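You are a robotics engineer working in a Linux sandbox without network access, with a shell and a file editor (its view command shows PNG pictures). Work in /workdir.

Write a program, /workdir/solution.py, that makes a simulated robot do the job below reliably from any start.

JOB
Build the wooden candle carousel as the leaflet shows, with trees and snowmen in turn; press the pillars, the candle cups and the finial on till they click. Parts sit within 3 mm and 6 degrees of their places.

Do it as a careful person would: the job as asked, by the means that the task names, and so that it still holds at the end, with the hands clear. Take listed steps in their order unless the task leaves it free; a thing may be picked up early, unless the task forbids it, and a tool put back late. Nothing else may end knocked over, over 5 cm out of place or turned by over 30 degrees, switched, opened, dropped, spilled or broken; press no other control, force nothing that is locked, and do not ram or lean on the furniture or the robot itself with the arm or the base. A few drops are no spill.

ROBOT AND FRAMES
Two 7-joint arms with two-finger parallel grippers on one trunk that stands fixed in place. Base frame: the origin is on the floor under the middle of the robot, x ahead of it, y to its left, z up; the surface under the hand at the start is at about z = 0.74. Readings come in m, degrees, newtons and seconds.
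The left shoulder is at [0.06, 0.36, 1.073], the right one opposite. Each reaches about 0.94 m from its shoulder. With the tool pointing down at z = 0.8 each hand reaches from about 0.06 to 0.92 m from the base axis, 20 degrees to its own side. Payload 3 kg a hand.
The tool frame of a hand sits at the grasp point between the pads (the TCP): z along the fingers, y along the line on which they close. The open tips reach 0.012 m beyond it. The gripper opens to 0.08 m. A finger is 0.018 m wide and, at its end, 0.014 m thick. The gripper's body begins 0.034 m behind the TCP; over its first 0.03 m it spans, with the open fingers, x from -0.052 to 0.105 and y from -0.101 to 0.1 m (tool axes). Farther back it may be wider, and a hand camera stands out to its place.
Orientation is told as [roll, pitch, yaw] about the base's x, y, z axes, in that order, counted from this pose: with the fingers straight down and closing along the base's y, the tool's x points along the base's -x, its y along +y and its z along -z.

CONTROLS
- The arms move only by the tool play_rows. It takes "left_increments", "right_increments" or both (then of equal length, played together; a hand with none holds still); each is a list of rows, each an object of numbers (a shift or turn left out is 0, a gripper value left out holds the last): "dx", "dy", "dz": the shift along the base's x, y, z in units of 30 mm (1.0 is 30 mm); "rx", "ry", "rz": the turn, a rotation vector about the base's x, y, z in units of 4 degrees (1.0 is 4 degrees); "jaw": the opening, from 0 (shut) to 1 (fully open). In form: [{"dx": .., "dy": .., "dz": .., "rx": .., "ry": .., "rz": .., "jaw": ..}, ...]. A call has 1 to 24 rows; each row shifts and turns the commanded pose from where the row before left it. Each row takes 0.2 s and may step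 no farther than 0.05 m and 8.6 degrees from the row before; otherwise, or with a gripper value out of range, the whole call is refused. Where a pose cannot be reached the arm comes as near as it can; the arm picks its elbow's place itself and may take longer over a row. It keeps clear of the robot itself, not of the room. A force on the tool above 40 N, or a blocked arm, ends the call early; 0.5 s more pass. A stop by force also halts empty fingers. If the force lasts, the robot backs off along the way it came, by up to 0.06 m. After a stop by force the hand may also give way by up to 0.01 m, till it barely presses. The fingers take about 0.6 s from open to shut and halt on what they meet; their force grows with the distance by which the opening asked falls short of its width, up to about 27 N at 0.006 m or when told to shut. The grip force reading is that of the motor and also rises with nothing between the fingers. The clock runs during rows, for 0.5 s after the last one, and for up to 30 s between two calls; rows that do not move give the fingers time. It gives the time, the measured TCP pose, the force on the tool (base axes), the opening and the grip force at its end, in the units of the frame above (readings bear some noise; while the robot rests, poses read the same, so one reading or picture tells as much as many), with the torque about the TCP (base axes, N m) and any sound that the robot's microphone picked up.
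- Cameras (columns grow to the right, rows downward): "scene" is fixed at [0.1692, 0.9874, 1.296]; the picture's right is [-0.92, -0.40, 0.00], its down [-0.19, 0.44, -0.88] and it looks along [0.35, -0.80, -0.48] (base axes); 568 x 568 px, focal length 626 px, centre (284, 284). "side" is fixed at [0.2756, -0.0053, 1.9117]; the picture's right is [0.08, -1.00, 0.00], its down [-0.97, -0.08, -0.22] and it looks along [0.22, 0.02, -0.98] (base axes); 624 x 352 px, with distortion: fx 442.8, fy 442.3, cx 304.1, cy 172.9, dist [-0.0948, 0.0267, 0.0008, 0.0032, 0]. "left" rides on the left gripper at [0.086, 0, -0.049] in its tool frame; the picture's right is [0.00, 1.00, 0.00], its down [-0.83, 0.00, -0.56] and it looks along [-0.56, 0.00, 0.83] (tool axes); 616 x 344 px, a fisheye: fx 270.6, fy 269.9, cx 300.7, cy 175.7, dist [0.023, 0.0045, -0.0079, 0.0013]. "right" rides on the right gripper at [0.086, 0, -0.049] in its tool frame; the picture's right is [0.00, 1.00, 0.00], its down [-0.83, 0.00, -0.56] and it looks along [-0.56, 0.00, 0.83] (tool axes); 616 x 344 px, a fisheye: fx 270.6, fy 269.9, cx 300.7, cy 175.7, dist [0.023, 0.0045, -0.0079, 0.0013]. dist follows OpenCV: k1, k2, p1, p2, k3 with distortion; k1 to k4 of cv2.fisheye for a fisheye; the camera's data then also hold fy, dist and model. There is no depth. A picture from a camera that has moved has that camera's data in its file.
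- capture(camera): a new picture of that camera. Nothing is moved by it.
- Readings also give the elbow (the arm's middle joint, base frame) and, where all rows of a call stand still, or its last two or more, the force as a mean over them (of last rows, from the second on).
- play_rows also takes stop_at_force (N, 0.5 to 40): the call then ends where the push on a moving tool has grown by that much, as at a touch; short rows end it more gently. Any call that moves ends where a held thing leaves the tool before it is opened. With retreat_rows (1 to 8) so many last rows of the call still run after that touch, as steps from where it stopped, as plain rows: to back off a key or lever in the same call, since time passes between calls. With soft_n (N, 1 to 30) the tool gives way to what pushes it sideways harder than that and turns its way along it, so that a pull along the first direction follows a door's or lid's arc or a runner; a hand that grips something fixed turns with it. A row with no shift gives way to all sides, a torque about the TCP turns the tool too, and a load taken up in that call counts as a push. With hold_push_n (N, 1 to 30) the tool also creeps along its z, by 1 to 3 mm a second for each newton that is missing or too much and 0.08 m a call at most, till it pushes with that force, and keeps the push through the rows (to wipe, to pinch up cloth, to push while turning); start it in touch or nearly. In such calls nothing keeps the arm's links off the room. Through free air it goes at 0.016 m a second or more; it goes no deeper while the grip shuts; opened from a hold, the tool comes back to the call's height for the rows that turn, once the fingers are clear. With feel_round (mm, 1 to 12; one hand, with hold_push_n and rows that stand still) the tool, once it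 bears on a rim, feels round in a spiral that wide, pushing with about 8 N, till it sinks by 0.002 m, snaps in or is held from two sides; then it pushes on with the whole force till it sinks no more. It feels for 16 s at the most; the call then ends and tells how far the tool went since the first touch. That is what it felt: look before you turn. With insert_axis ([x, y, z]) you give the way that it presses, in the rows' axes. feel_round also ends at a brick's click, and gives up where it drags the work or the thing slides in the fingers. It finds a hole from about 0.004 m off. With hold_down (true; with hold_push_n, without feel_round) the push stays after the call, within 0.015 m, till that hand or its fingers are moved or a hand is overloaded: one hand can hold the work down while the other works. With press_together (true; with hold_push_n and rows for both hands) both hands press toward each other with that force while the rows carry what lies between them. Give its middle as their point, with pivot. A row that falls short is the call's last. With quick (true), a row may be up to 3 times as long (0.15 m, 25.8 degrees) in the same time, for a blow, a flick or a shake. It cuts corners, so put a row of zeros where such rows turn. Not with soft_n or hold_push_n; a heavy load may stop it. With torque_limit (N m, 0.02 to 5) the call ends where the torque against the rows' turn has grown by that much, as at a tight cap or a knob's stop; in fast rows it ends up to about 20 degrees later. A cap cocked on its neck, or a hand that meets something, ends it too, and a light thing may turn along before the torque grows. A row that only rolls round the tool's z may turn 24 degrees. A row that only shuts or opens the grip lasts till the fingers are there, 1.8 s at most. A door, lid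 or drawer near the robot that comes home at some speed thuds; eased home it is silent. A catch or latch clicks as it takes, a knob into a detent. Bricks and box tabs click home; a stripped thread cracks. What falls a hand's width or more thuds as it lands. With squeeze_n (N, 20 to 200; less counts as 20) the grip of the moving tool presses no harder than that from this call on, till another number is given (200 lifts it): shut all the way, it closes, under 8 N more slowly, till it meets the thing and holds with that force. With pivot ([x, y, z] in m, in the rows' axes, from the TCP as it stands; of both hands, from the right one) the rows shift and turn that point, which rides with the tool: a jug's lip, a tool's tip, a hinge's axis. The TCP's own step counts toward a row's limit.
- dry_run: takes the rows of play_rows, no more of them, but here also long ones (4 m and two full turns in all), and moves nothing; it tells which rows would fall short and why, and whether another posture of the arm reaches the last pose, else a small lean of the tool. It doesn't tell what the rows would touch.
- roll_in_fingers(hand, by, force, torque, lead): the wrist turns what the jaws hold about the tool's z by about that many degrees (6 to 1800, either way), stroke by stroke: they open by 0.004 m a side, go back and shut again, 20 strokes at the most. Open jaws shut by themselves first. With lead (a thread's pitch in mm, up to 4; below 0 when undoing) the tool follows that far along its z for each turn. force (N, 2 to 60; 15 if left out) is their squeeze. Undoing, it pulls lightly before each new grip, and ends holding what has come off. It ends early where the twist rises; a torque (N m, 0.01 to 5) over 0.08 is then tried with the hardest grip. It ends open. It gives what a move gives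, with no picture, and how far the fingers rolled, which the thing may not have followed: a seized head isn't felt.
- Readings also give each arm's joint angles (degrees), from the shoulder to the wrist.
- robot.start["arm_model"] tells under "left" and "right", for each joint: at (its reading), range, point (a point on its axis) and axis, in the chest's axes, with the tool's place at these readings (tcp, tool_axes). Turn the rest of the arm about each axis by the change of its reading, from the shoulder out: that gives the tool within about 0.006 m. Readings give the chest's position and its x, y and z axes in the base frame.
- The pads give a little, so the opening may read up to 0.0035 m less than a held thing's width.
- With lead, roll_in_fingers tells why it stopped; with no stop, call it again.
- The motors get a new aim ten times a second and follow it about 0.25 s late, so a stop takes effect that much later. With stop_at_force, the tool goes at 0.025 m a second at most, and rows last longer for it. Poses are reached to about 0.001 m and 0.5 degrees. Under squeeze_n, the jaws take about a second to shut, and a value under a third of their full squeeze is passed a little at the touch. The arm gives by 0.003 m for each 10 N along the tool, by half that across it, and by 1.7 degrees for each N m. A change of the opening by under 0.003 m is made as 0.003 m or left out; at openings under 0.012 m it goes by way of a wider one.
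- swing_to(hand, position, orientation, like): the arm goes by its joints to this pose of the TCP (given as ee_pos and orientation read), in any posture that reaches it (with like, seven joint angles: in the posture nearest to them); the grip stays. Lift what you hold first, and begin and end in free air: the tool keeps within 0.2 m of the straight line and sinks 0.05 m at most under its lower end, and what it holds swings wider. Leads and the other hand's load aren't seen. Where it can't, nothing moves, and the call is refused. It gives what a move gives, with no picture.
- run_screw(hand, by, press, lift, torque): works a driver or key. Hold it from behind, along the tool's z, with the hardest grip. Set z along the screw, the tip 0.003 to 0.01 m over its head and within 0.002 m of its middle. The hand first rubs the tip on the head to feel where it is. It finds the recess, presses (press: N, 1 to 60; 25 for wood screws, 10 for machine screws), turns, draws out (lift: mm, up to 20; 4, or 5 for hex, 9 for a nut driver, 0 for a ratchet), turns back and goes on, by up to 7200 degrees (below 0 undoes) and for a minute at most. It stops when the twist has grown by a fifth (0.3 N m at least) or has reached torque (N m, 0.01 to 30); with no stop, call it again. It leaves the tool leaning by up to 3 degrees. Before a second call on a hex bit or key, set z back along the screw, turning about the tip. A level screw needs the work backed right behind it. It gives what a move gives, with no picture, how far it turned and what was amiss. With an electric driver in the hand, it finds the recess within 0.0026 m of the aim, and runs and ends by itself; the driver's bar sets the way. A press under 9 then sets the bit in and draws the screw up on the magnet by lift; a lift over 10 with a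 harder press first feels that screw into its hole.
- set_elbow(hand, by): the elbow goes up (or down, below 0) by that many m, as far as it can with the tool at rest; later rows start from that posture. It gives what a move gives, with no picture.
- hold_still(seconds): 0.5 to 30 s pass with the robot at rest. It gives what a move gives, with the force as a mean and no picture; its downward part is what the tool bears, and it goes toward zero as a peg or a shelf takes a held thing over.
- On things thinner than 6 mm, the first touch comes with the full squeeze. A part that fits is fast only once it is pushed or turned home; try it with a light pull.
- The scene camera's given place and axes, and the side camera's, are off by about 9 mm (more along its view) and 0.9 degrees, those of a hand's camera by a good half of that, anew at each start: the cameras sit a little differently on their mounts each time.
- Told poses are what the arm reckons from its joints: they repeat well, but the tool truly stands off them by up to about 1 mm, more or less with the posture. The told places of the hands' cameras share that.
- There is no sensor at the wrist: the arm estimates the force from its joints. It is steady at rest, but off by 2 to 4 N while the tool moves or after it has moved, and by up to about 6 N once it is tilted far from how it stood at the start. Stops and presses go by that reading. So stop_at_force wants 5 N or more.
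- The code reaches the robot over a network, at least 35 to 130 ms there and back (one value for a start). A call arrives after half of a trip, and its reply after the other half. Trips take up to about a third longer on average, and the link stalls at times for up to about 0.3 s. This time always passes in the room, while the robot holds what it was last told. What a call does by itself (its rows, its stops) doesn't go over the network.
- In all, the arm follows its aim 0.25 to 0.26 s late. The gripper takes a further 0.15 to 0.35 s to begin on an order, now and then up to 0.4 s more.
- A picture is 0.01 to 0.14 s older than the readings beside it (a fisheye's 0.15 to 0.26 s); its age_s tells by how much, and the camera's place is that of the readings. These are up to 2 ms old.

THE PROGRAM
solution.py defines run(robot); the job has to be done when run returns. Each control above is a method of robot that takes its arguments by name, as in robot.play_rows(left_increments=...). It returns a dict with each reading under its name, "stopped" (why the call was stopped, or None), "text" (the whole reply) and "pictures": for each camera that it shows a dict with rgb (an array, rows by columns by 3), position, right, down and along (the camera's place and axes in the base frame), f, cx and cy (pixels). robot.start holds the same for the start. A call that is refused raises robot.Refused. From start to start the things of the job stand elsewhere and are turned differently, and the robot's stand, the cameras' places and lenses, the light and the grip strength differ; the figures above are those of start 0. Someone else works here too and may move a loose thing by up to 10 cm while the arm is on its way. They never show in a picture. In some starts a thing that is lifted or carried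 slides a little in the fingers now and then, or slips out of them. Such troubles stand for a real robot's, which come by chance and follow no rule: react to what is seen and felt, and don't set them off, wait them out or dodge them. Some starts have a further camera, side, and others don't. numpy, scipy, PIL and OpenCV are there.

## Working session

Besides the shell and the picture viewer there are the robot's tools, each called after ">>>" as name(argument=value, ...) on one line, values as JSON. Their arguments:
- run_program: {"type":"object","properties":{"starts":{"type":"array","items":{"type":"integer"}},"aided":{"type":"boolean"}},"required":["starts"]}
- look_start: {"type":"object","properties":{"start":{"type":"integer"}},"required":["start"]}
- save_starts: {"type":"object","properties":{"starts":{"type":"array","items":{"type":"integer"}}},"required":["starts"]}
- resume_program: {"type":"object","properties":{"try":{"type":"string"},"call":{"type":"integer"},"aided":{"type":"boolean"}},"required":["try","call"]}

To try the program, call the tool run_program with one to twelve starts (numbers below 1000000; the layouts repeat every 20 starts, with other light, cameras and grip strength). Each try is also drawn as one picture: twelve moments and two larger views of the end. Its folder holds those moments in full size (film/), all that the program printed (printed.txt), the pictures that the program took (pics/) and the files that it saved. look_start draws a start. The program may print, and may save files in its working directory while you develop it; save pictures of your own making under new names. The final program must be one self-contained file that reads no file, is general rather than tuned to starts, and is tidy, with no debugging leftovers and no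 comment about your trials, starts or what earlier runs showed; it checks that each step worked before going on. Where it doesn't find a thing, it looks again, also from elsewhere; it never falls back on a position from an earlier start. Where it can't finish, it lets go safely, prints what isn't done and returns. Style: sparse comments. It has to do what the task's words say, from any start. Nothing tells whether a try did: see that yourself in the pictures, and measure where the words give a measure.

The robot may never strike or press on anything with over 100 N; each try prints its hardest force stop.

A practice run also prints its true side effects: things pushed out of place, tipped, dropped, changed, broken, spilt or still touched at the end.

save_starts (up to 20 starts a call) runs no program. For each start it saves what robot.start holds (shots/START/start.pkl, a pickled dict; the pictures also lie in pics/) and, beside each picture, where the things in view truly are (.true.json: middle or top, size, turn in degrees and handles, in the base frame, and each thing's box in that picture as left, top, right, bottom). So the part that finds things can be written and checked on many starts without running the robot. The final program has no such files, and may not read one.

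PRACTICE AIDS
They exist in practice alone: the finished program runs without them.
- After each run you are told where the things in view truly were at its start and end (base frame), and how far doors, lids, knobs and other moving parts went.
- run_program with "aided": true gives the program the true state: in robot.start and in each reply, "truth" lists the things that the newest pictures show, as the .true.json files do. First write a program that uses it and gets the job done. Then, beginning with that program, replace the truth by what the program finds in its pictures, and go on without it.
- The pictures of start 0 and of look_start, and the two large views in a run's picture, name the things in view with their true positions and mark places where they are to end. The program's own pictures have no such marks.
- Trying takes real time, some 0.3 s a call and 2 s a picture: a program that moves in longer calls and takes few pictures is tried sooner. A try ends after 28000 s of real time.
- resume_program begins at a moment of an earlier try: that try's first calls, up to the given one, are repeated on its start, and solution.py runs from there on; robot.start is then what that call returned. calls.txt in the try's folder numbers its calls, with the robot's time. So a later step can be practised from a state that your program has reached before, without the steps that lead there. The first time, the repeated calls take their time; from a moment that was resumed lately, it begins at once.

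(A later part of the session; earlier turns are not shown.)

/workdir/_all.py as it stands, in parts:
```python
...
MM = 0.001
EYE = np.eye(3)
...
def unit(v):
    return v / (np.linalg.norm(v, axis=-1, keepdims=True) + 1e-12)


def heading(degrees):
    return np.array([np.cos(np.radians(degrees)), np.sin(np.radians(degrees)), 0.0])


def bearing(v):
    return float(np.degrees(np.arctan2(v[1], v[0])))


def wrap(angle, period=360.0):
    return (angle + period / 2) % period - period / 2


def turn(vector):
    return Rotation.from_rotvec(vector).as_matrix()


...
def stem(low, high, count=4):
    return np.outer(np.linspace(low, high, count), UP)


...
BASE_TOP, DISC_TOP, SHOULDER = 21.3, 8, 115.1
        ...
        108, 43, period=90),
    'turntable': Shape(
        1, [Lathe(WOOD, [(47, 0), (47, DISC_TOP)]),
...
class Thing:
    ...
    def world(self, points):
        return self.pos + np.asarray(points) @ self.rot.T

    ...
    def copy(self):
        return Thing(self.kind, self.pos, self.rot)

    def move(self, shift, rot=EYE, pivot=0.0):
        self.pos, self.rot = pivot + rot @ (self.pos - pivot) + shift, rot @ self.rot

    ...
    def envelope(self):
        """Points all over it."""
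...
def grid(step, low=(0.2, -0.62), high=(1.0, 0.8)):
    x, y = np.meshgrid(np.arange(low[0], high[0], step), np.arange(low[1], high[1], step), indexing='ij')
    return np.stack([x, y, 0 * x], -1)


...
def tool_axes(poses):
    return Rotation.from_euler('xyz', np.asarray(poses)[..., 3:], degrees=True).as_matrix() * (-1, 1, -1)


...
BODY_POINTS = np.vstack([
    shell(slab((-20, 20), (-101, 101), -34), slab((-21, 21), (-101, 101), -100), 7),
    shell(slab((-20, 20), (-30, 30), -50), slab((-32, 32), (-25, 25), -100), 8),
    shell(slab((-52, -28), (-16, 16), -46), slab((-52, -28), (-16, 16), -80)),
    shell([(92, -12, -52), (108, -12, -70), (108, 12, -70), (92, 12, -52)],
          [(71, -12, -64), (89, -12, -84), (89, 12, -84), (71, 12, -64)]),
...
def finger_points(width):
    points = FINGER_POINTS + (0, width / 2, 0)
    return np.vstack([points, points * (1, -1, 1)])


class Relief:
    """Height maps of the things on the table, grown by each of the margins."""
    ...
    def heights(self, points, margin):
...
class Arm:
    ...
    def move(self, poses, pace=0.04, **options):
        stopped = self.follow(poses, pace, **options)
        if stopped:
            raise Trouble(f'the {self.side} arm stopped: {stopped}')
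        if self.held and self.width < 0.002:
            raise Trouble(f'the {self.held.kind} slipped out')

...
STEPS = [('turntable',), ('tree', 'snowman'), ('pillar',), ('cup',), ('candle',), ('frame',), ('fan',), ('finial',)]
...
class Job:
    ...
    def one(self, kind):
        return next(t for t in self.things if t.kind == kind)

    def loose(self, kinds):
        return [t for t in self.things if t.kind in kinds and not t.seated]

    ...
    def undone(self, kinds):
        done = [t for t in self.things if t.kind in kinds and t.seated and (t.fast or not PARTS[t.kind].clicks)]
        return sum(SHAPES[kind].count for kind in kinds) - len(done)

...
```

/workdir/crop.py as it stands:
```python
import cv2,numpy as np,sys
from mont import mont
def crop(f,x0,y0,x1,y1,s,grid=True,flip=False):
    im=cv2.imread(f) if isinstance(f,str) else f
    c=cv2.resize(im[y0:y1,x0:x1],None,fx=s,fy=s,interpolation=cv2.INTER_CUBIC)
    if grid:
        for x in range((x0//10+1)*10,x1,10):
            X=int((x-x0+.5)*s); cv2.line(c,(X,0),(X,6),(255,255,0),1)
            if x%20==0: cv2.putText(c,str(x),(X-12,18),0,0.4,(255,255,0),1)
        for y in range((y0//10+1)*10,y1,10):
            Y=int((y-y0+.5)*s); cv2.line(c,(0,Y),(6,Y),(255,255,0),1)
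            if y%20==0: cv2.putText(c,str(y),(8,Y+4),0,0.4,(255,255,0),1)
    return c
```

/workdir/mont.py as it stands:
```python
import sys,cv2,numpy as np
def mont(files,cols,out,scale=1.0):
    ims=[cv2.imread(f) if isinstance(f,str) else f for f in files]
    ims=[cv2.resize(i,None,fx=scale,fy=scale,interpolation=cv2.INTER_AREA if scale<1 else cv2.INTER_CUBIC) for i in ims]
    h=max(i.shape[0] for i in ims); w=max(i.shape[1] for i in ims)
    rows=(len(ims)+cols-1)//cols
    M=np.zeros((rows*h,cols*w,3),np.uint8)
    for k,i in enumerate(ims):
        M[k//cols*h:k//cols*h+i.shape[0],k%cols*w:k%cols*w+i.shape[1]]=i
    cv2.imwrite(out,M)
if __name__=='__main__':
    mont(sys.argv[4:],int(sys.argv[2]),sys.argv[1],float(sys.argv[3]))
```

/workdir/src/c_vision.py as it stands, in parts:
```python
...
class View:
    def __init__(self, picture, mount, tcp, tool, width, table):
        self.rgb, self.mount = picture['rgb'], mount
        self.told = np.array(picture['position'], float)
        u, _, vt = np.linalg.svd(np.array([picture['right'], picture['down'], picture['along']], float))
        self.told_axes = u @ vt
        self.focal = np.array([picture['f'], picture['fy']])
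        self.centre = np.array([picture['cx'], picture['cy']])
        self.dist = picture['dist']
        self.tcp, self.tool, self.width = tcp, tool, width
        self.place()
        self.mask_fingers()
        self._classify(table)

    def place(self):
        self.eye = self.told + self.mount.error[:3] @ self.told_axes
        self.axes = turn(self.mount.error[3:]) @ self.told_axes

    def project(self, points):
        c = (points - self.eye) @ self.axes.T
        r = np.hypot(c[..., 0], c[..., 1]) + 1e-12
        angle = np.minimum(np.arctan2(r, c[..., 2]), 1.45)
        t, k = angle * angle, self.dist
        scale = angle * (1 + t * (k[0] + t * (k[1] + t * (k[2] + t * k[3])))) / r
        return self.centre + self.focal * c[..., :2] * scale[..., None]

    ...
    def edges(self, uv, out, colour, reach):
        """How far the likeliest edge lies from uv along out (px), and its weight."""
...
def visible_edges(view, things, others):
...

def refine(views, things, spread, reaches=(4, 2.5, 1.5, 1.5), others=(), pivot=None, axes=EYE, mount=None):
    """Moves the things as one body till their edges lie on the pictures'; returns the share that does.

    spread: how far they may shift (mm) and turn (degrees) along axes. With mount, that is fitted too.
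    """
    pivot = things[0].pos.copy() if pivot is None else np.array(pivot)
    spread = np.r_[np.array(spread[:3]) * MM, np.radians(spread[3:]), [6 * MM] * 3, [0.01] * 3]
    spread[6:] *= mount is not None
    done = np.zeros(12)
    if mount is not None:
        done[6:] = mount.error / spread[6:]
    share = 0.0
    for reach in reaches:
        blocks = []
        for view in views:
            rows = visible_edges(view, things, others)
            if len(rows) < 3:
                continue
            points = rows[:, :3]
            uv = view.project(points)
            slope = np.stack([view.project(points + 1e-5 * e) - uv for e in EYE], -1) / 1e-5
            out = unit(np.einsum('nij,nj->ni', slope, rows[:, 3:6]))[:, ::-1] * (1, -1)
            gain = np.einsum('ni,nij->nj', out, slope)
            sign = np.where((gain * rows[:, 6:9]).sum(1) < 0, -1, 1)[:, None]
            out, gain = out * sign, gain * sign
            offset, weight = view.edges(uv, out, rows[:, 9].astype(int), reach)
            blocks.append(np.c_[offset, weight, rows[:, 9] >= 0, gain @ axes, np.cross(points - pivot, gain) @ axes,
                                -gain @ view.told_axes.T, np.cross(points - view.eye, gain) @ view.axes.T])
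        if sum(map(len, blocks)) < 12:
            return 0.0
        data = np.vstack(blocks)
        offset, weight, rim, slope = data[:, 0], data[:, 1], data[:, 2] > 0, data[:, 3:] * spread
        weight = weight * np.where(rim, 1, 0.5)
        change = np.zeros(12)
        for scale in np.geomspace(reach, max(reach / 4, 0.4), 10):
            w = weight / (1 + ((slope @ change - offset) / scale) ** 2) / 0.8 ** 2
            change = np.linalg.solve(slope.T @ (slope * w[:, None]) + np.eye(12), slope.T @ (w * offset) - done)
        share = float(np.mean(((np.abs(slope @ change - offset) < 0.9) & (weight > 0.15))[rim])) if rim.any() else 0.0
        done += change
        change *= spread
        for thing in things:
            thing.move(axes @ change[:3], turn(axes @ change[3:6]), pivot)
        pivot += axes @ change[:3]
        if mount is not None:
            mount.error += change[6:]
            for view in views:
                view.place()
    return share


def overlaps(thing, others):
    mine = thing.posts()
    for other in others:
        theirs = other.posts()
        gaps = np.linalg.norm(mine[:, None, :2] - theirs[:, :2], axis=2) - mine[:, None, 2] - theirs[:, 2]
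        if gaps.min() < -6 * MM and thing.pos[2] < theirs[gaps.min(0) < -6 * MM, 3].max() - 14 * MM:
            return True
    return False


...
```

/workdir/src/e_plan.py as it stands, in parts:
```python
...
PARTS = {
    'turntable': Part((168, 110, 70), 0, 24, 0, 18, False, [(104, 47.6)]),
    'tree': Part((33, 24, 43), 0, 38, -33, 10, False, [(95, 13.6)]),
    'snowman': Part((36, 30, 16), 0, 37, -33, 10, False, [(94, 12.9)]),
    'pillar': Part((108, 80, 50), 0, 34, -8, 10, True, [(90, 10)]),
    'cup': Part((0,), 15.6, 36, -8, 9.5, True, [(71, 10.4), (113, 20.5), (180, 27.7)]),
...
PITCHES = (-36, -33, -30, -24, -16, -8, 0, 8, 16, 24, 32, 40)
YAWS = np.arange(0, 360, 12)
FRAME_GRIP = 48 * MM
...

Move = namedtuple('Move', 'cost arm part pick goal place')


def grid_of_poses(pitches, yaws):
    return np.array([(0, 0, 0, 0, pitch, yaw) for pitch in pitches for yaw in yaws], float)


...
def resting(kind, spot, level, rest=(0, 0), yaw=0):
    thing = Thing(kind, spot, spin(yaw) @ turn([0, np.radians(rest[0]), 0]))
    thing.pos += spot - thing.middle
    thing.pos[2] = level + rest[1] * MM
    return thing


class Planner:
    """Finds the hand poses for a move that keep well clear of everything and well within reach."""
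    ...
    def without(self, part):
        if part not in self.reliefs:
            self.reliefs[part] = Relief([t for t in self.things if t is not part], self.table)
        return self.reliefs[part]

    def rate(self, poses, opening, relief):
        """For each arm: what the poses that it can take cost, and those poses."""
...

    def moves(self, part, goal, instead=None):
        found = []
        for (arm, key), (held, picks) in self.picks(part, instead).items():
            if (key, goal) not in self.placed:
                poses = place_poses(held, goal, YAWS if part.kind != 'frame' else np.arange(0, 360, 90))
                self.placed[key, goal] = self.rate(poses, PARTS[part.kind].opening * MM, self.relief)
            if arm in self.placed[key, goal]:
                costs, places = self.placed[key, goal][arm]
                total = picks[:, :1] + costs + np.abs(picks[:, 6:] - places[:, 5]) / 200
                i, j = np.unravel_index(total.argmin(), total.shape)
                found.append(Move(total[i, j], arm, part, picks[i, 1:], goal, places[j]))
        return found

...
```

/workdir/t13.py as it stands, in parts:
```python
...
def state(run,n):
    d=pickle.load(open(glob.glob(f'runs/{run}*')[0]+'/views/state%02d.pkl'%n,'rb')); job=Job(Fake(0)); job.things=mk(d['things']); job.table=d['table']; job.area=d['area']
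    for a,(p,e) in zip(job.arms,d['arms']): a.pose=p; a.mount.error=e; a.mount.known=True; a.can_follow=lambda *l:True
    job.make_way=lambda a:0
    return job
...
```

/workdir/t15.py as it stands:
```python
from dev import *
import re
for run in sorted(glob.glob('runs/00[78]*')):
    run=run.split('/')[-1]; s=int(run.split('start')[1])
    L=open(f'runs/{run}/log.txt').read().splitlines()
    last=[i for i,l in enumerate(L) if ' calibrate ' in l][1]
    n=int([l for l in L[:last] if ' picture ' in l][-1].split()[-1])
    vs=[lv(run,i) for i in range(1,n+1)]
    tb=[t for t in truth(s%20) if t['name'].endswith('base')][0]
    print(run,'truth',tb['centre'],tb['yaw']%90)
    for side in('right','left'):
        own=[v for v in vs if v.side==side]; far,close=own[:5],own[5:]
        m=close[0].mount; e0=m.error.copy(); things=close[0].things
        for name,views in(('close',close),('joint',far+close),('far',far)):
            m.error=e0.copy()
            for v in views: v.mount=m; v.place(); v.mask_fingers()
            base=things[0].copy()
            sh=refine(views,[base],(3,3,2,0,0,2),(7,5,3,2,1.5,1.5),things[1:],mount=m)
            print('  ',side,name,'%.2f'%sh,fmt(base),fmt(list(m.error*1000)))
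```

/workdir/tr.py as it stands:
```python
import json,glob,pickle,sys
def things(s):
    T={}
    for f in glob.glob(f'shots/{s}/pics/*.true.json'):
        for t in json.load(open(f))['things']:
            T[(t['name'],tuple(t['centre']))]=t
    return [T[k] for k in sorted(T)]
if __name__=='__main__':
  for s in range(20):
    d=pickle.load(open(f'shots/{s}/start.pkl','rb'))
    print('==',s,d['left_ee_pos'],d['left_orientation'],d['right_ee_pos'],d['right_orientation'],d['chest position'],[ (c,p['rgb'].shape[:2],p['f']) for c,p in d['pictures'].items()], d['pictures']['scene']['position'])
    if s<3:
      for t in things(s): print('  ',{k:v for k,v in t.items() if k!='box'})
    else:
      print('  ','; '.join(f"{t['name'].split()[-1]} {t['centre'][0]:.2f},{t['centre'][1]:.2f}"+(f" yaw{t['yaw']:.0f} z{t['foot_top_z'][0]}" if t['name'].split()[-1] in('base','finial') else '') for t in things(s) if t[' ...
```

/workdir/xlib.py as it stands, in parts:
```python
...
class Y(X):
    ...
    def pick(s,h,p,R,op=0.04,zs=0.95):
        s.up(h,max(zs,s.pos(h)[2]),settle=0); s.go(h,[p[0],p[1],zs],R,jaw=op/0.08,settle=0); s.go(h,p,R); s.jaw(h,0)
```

```bash
cd /workdir && cp -r src src_008 && python3 - <<'E'
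import re
def sub(f,a,b,n=1):
    s=open(f).read(); assert s.count(a)>=1,(f,a); assert n==0 or s.count(a)==n,(f,a,s.count(a)); open(f,'w').write(s.replace(a,b))
V='src/c_vision.py'
sub(V,"        self.tcp, self.tool, self.width = tcp, tool, width\n","        self.tcp, self.tool, self.width = tcp, tool, width\n        self.arm_error = np.zeros(3)\n")
sub(V,"self.mount.error[:3] @ self.told_axes\n","self.mount.error[:3] @ self.told_axes + self.arm_error\n")
s=open(V).read()
a=s.index("def refine("); b=s.index("def overlaps(")
s=s[:a]+'''def refine(views, things, spread, reaches=(4, 2.5, 1.5, 1.5), others=(), pivot=None, axes=EYE, mount=None):
    """Moves the things as one body till their edges lie on the pictures'; returns the share that does.

    spread: how far they may shift (mm) and turn (degrees) along axes.
    With mount, that is fitted too, and so is the arm's own small error in each view.
    """
    pivot = things[0].pos.copy() if pivot is None else np.array(pivot)
    spread, done = np.r_[np.array(spread[:3]) * MM, np.radians(spread[3:])], np.zeros(6)
    if mount is not None:
        leeway = np.r_[[6 * MM] * 3, [0.01] * 3, [0.6 * MM] * 3 * len(views)]
        spread, done = np.r_[spread, leeway], np.r_[done, np.hstack([mount.error] + [v.arm_error for v in views]) / leeway]
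    share = 0.0
    for reach in reaches:
        blocks = []
        for view, own in zip(views, np.eye(len(views))):
            rows = visible_edges(view, things, others)
            if len(rows) < 3:
                continue
            points = rows[:, :3]
            uv = view.project(points)
            slope = np.stack([view.project(points + 1e-5 * e) - uv for e in EYE], -1) / 1e-5
            out = unit(np.einsum('nij,nj->ni', slope, rows[:, 3:6]))[:, ::-1] * (1, -1)
            gain = np.einsum('ni,nij->nj', out, slope)
            sign = np.where((gain * rows[:, 6:9]).sum(1) < 0, -1, 1)[:, None]
            out, gain = out * sign, gain * sign
            offset, weight = view.edges(uv, out, rows[:, 9].astype(int), reach)
            block = [offset, weight, rows[:, 9] >= 0, gain @ axes, np.cross(points - pivot, gain) @ axes]
            if mount is not None:
                block += [-gain @ view.told_axes.T, np.cross(points - view.eye, gain) @ view.axes.T, np.kron(own, -gain)]
            blocks.append(np.column_stack(block))
        if sum(map(len, blocks)) < 12:
            return 0.0
        data = np.vstack(blocks)
        offset, weight, rim, slope = data[:, 0], data[:, 1], data[:, 2] > 0, data[:, 3:] * spread
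        weight = weight * np.where(rim, 1, 0.5)
        change = np.zeros(len(spread))
        for scale in np.geomspace(reach, max(reach / 4, 0.4), 10):
            w = weight / (1 + ((slope @ change - offset) / scale) ** 2) / 0.8 ** 2
            change = np.linalg.solve(slope.T @ (slope * w[:, None]) + np.eye(len(spread)), slope.T @ (w * offset) - done)
        share = float(np.mean(((np.abs(slope @ change - offset) < 0.9) & (weight > 0.15))[rim])) if rim.any() else 0.0
        done += change
        change *= spread
        for thing in things:
            thing.move(axes @ change[:3], turn(axes @ change[3:6]), pivot)
        pivot += axes @ change[:3]
        if mount is not None:
            mount.error += change[6:12]
            for view, error in zip(views, change[12:].reshape(-1, 3)):
                view.arm_error += error
                view.place()
    return share


'''+s[b:]
open(V,'w').write(s)
E
sed -i 's/for name,views in((.close.,close),(.joint.,far+close),(.far.,far)):/for name,views in(("joint",far+close),):/' t15.py; NOTE=off python3 t15.py; cat t10.py t13.py
```

```text
007_start104 truth [0.602, 0.12, 0.761] 11.0
   right joint 0.92 <base 602.0 120.4 741.4 tip0.0 10.9> [2.11 5.36 2.42 -7.01 -2.60 -0.05]
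   left joint 0.93 <base 601.8 120.5 741.5 tip0.0 10.9> [3.75 2.58 -1.85 10.30 4.69 -6.95]
007_start109 truth [0.528, 0.055, 0.761] 84.0
   right joint 0.90 <base 527.6 55.1 740.9 tip0.0 83.8> [5.80 0.35 -10.57 1.74 1.51 -4.32]
   left joint 0.92 <base 527.2 53.8 741.5 tip0.0 83.7> [-0.40 2.41 -4.58 15.33 5.85 8.14]
008_start100 truth [0.538, 0.014, 0.761] 85.0
   right joint 0.92 <base 538.6 13.0 740.3 tip0.0 85.5> [2.34 -1.55 3.90 -1.51 -2.19 -0.00]
   left joint 0.89 <base 538.0 13.5 741.3 tip0.0 85.5> [-0.43 2.36 -8.96 -3.87 -3.84 5.11]
008_start101 truth [0.622, 0.134, 0.761] 85.0
   right joint 0.90 <base 623.4 133.5 742.1 tip0.0 84.4> [0.62 1.10 -2.17 6.91 -13.67 1.92]
   left joint 0.88 <base 623.0 133.7 741.5 tip0.0 84.5> [-0.59 -1.51 -1.40 -3.54 -4.99 -1.38]
008_start102 truth [0.603, 0.183, 0.761] 4.0
   right joint 0.90 <base 603.7 183.6 741.5 tip0.0 3.6> [-1.11 -0.14 1.94 6.34 -3.63 -3.04]
   left joint 0.94 <base 603.1 183.6 741.8 tip0.0 3.6> [3.17 1.85 9.13 1.95 -0.82 -0.56]
008_start103 truth [0.612, 0.144, 0.761] 83.0
   right joint 0.88 <base 611.6 144.6 742.0 tip0.0 83.4> [-1.12 -3.71 7.49 4.80 -9.56 12.63]
   left joint 0.91 <base 611.2 143.3 742.2 tip0.0 83.3> [1.33 -3.35 5.55 -3.63 -10.34 -4.69]
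008_start104 truth [0.602, 0.12, 0.761] 11.0
   right joint 0.91 <base 601.9 120.4 742.1 tip0.0 10.9> [1.98 5.68 1.82 -6.90 -2.91 -0.08]
   left joint 0.93 <base 601.8 120.7 741.8 tip0.0 10.9> [3.73 2.55 -2.20 10.91 4.45 -7.20]
008_start105 truth [0.462, 0.222, 0.761] 11.0
   right joint 0.88 <base 461.7 222.5 741.8 tip0.0 10.7> [-4.99 -7.43 0.75 4.29 4.43 7.47]
   left joint 0.90 <base 461.2 221.9 741.0 tip0.0 10.7> [2.77 1.42 2.37 5.53 3.54 4.10]
from dev import *
import _all
os.environ['NOTE']='off'
def sim(s):
    job=Job(Fake(s%20)); job.things=mk(pickle.load(open(f'world{s}.pkl','rb')))
    job.area=cv2.convexHull(np.float32([t.middle[:2] for t in job.things if t.kind!='leaflet']))
    out=[]; job.make_way=lambda a:0
    for a in job.arms: a.pose=a.park.copy(); a.can_follow=lambda *l:True
    def take(m):
        job.things.remove(m.part)
        r=Relief(job.things,job.table); op=PARTS[m.part.kind].opening*MM
        out.append('%s %s c%.1f p%d r%d/%d e%d/%d'%(m.part.kind[:4],m.arm.side[0],m.cost,m.place[4],*r.room(np.array([m.pick,m.place]),op),*m.arm.ease(np.array([m.pick,m.place]),r)))
        return True
    def fit(arm,seat,yaw):
        t=seat.copy(); t.seated=t.fast=True; job.things.append(t)
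    def set_down(arm,goal,place): job.things.append(goal.copy()); out[-1]='RELAY '+out[-1]
    def tt(a): job.things=turned(job.things,a); out.append('turn %d'%a)
    job.take,job.fit,job.set_down,job.turn_table=take,fit,set_down,tt
    t0=time.time()
    for i in range(30):
        kinds=next((k for k in STEPS if job.undone(k)),None)
        if kinds is None: break
        try: job.advance(kinds)
        except Trouble as e: out.append('TROUBLE '+str(e)); break
    print(s,'%.0fs'%(time.time()-t0),' | '.join(out),flush=True)
if __name__=='__main__':
    for s in map(int,sys.argv[1:]): sim(s)
from dev import *
def state(run,n):
    d=pickle.load(open(glob.glob(f'runs/{run}*')[0]+'/views/state%02d.pkl'%n,'rb')); job=Job(Fake(0)); job.things=mk(d['things']); job.table=d['table']; job.area=d['area']
    for a,(p,e) in zip(job.arms,d['arms']): a.pose=p; a.mount.error=e; a.mount.known=True; a.can_follow=lambda *l:True
    job.make_way=lambda a:0
    return job
if __name__=='__main__':
    job=state(sys.argv[1],int(sys.argv[2])); job.take=lambda m:False; job.turn_table=lambda a:(print('turn',a),setattr(job,'things',turned(job.things,a)))
    t0=time.time(); job.advance(next(k for k in STEPS if job.undone(k))); print(time.time()-t0)
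```

```bash
cd /workdir && python3 - <<'E'
def sub(f,a,b,n=1):
    s=open(f).read(); assert s.count(a)>=1,(f,a); assert n==0 or s.count(a)==n,(f,a,s.count(a)); open(f,'w').write(s.replace(a,b))
P='src/e_plan.py'
sub(P,"YAWS = np.arange","STEEP_PITCHES = (-36, -28, -16, 0, 16, 28, 40, 52, 64)\nYAWS = np.arange")
sub(P,"Move = namedtuple('Move', 'cost arm part pick goal place')\n","Move = namedtuple('Move', 'cost arm part pick goal place')\nGrip = namedtuple('Grip', 'cost arm pick opening')\n")
sub(P,"    def moves(self, part, goal, instead=None):",'''    def any_grips(self, part):
        """Ways to get hold of a fallen part, even askew or by its ends, best first."""
        own, others = Relief([part], self.table), self.without(part)
        leans = grid_of_poses(STEEP_PITCHES, bearing(part.axis) + np.arange(0, 360, 15))
        poses = np.vstack([leans + np.r_[spot, 0, 0, 0] for spot in part.world(stem(0.1, 0.9, 9) * part.shape.height)])
        grips = []
        for opening in np.arange(PARTS[part.kind].opening - 6, 81, 6) * MM:
            axes = tool_axes(poses).transpose(0, 2, 1)
            swept = np.vstack([finger_points(w) for w in np.linspace(0.014, opening, 3)[1:]])
            fingers = poses[:, None, :3] + swept @ axes
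            lift = np.maximum(others.lift(fingers, 2) - 1.2 * MM, 0)
            fingers[..., 2] += lift[:, None]
            outer = fingers[:, len(swept) // 2:]
            fits = (own.heights(outer, 2) < outer[..., 2]).all(1)
            deep = outer[..., 2].min(1) < poses[:, 2] - 3 * MM
            trial, poses = (poses + np.outer(lift, np.eye(6)[2]))[fits & deep], poses[deep & ~fits]
            trial = trial[own.lift(trial[:, None, :3] + BODY_POINTS[::2] @ tool_axes(trial).transpose(0, 2, 1), 2) <= 0]
            for arm, options in self.rate(trial, opening, others).items():
                for cost, pose in zip(*options):
                    askew = np.degrees(np.arcsin(min(abs(tool_axes(pose)[:, 1] @ part.axis), 1)))
                    cost += np.interp(askew, (0, 45, 65, 90), (0, 7, 10, 5)) + abs(pose[4]) / 40
                    grips.append(Grip(cost + 80 * np.linalg.norm(pose[:3] - part.middle), arm, pose, opening))
            if not len(poses):
                break
        return sorted(grips, key=lambda g: g.cost)

    def moves(self, part, goal, instead=None):''')
E
cat > t17.py <<'E'
from dev import *
from t13 import state
os.environ['NOTE']='off'
rng=np.random.default_rng(int(sys.argv[1]) if len(sys.argv)>1 else 0)
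def scenario(kind):
    while True:
        run='008_start10%d'%rng.integers(1,6); n=len(glob.glob(f'runs/{run}/views/state*'))
        job=state(run,rng.integers(1,n+1)); kinds=next(k for k in STEPS if job.undone(k))
        if kind in kinds and job.loose([kind]): break
    part=job.loose([kind])[0]; job.things.remove(part); base=job.one('base')
    R=Relief(job.things,job.table)
    for i in range(3000):
        r=np.sqrt(rng.uniform(50**2,100**2))*MM; a=rng.uniform(0,360)
        rests=PARTS[kind].rests
        t=resting(kind,base.pos+heading(a)*r,job.table+BASE_TOP*MM,rests[rng.integers(len(rests))],rng.uniform(0,360))
        e=t.envelope()
        if (R.heights(e,0)<=e[:,2]+1.5*MM).all(): break
    job.things.append(t); return job,t,r,a
if __name__=='__main__':
  for kind in sys.argv[2:]:
    out=[]; t0=time.time()
    for k in range(16):
        job,t,r,a=scenario(kind); g=Planner(job.arms,job.things,job.table).any_grips(t)
        rel=abs(wrap(bearing(t.axis)-a,180))
        out.append('r%d a%d rel%d:'%(r/MM,a,rel)+('c%.0f p%d o%d k%d'%(g[0].cost,g[0].pick[4],g[0].opening/MM,abs(wrap(g[0].pick[5]-bearing(t.axis),180))) if g else 'NONE'))
    print(kind,'%.1fs'%((time.time()-t0)/16),' | '.join(out),flush=True)
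E
python3 t17.py 0 tree snowman pillar cup candle
```

```text
tree 0.6s r86 a232 rel11:c4 p0 o32 k0 | r88 a189 rel77:c5 p28 o32 k0 | r84 a30 rel89:c9 p-36 o50 k29 | r95 a21 rel80:c9 p16 o62 k45 | r76 a286 rel23:c6 p0 o38 k15 | r82 a107 rel45:c4 p-16 o32 k0 | r97 a131 rel86:c7 p52 o44 k15 | r89 a333 rel14:c6 p-16 o38 k15 | r98 a320 rel24:c4 p16 o32 k0 | r92 a332 rel56:c8 p-16 o38 k15 | r93 a24 rel80:c7 p-36 o44 k14 | r92 a201 rel82:c10 p0 o44 k29 | r74 a327 rel47:c4 p0 o32 k0 | r85 a98 rel25:c4 p-16 o32 k0 | r94 a21 rel64:c5 p16 o32 k0 | r81 a208 rel41:c3 p0 o32 k0
snowman 0.5s r99 a205 rel23:c4 p-16 o31 k0 | r86 a70 rel42:c4 p0 o31 k0 | r73 a22 rel58:c5 p16 o31 k0 | r94 a228 rel49:c4 p-16 o31 k0 | r93 a137 rel20:c4 p0 o31 k0 | r89 a306 rel76:c5 p-16 o31 k0 | r73 a26 rel35:c4 p28 o31 k0 | r97 a246 rel50:c4 p16 o31 k0 | r83 a45 rel35:c4 p-16 o31 k0 | r87 a118 rel54:c4 p-16 o31 k0 | r88 a258 rel25:c4 p0 o31 k0 | r99 a332 rel82:c6 p16 o37 k14 | r69 a257 rel66:c6 p-36 o31 k0 | r99 a38 rel55:c4 p16 o31 k0 | r73 a168 rel51:c8 p16 o37 k15 | r90 a31 rel57:c5 p16 o31 k0
pillar 0.5s r85 a128 rel61:c5 p0 o28 k0 | r87 a70 rel80:c9 p52 o28 k0 | r62 a24 rel74:c8 p-36 o28 k0 | r85 a243 rel42:c8 p16 o34 k15 | r84 a213 rel89:c8 p52 o28 k0 | r75 a303 rel85:c7 p16 o28 k0 | r85 a89 rel66:c7 p-16 o28 k0 | r78 a359 rel80:c11 p0 o34 k15 | r61 a290 rel77:c7 p-16 o28 k0 | r75 a138 rel81:c8 p-36 o28 k0 | r97 a170 rel27:c3 p0 o28 k0 | r95 a95 rel86:c8 p28 o28 k0 | r73 a42 rel69:c11 p52 o46 k30 | r90 a240 rel86:c8 p40 o28 k0 | r97 a9 rel57:c9 p16 o40 k30 | r93 a62 rel64:c7 p16 o28 k0
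cup 0.4s r98 a10 rel0:c4 p16 o42 k0 | r90 a156 rel17:c9 p16 o54 k30 | r96 a339 rel50:c3 p16 o42 k45 | r94 a47 rel41:c5 p-36 o42 k0 | r89 a203 rel52:c5 p52 o42 k0 | r85 a71 rel59:c12 p-36 o66 k90 | r70 a264 rel31:c5 p52 o42 k0 | r68 a293 rel80:c12 p64 o42 k45 | r84 a5 rel35:c12 p28 o54 k45 | r99 a309 rel59:c5 p52 o42 k15 | r99 a5 rel52:c8 p0 o54 k45 | r95 a207 rel63:c14 p16 o48 k30 | r74 a295 rel33:c3 p52 o42 k0 | r78 a303 rel57:c11 p64 o42 k74 | r95 a317 rel63:c7 p-36 o42 k15 | r94 a192 rel56:c5 p52 o42 k15
candle 0.3s r88 a245 rel57:NONE | r68 a190 rel62:NONE | r97 a198 rel46:c14 p0 o28 k15 | r85 a327 rel40:c6 p16 o22 k0 | r67 a254 rel57:NONE | r82 a181 rel44:c7 p64 o22 k0 | r81 a277 rel21:NONE | r94 a38 rel66:c9 p64 o28 k14 | r92 a231 rel73:NONE | r94 a104 rel8:c6 p-36 o22 k0 | r89 a202 rel2:c7 p16 o28 k14 | r75 a141 rel87:NONE | r76 a14 rel53:NONE | r78 a87 rel29:NONE | r67 a339 rel61:NONE | r92 a142 rel13:c7 p-16 o22 k0
```

```bash
cd /workdir && cat > t18.py <<'E'
from t17 import *
ims=[]
for k in range(40):
    job,t,r,a=scenario('candle'); g=Planner(job.arms,job.things,job.table).any_grips(t)
    if g: continue
    g2=Planner(job.arms,[x for x in job.things if not(x.seated and x.kind=='candle')],job.table).any_grips(t)
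    g3=Planner(job.arms,[x for x in job.things if not(x.seated and not PARTS.get(x.kind,PARTS['cup']).clicks and x.kind!='turntable')],job.table).any_grips(t)
    g4=Planner(job.arms,[x for x in job.things if x.kind!='leaflet'],job.table).any_grips(t)
    print(k,len(g2),len(g3),len(g4),end=' | ')
    R=Relief(job.things,job.table); b=job.one('base').pos
    P=grid(0.001,b[:2]-0.13,b[:2]+0.13); h=(R.heights(P,0)-job.table).clip(0,.2)
    im=cv2.applyColorMap((np.sqrt(h/.2)*255).astype(np.uint8),cv2.COLORMAP_TURBO)[::-1,::-1].copy(); cv2.putText(im,str(k),(5,15),0,.5,(255,255,255),1); ims.append(im)
mont(ims[:10],5,'v/a.jpg')
E
python3 t18.py 1
```

```text
0 0 0 0 | 2 0 0 0 | 3 0 0 0 | 4 1 2 0 | 5 0 0 0 | 9 0 0 0 | 11 0 0 0 | 12 0 0 0 | 13 0 0 0 | 15 0 0 0 | 16 0 0 0 | 17 0 0 0 | 18 0 0 0 | 19 0 0 0 | 20 0 0 0 | 21 0 0 0 | 23 0 0 1 | 26 0 0 0 | 29 0 0 0 | 30 0 0 0 | 31 0 0 0 | 33 0 0 0 | 34 0 0 0 | 35 0 0 0 | 37 0 0 0 | 38 0 0 0 | 
```

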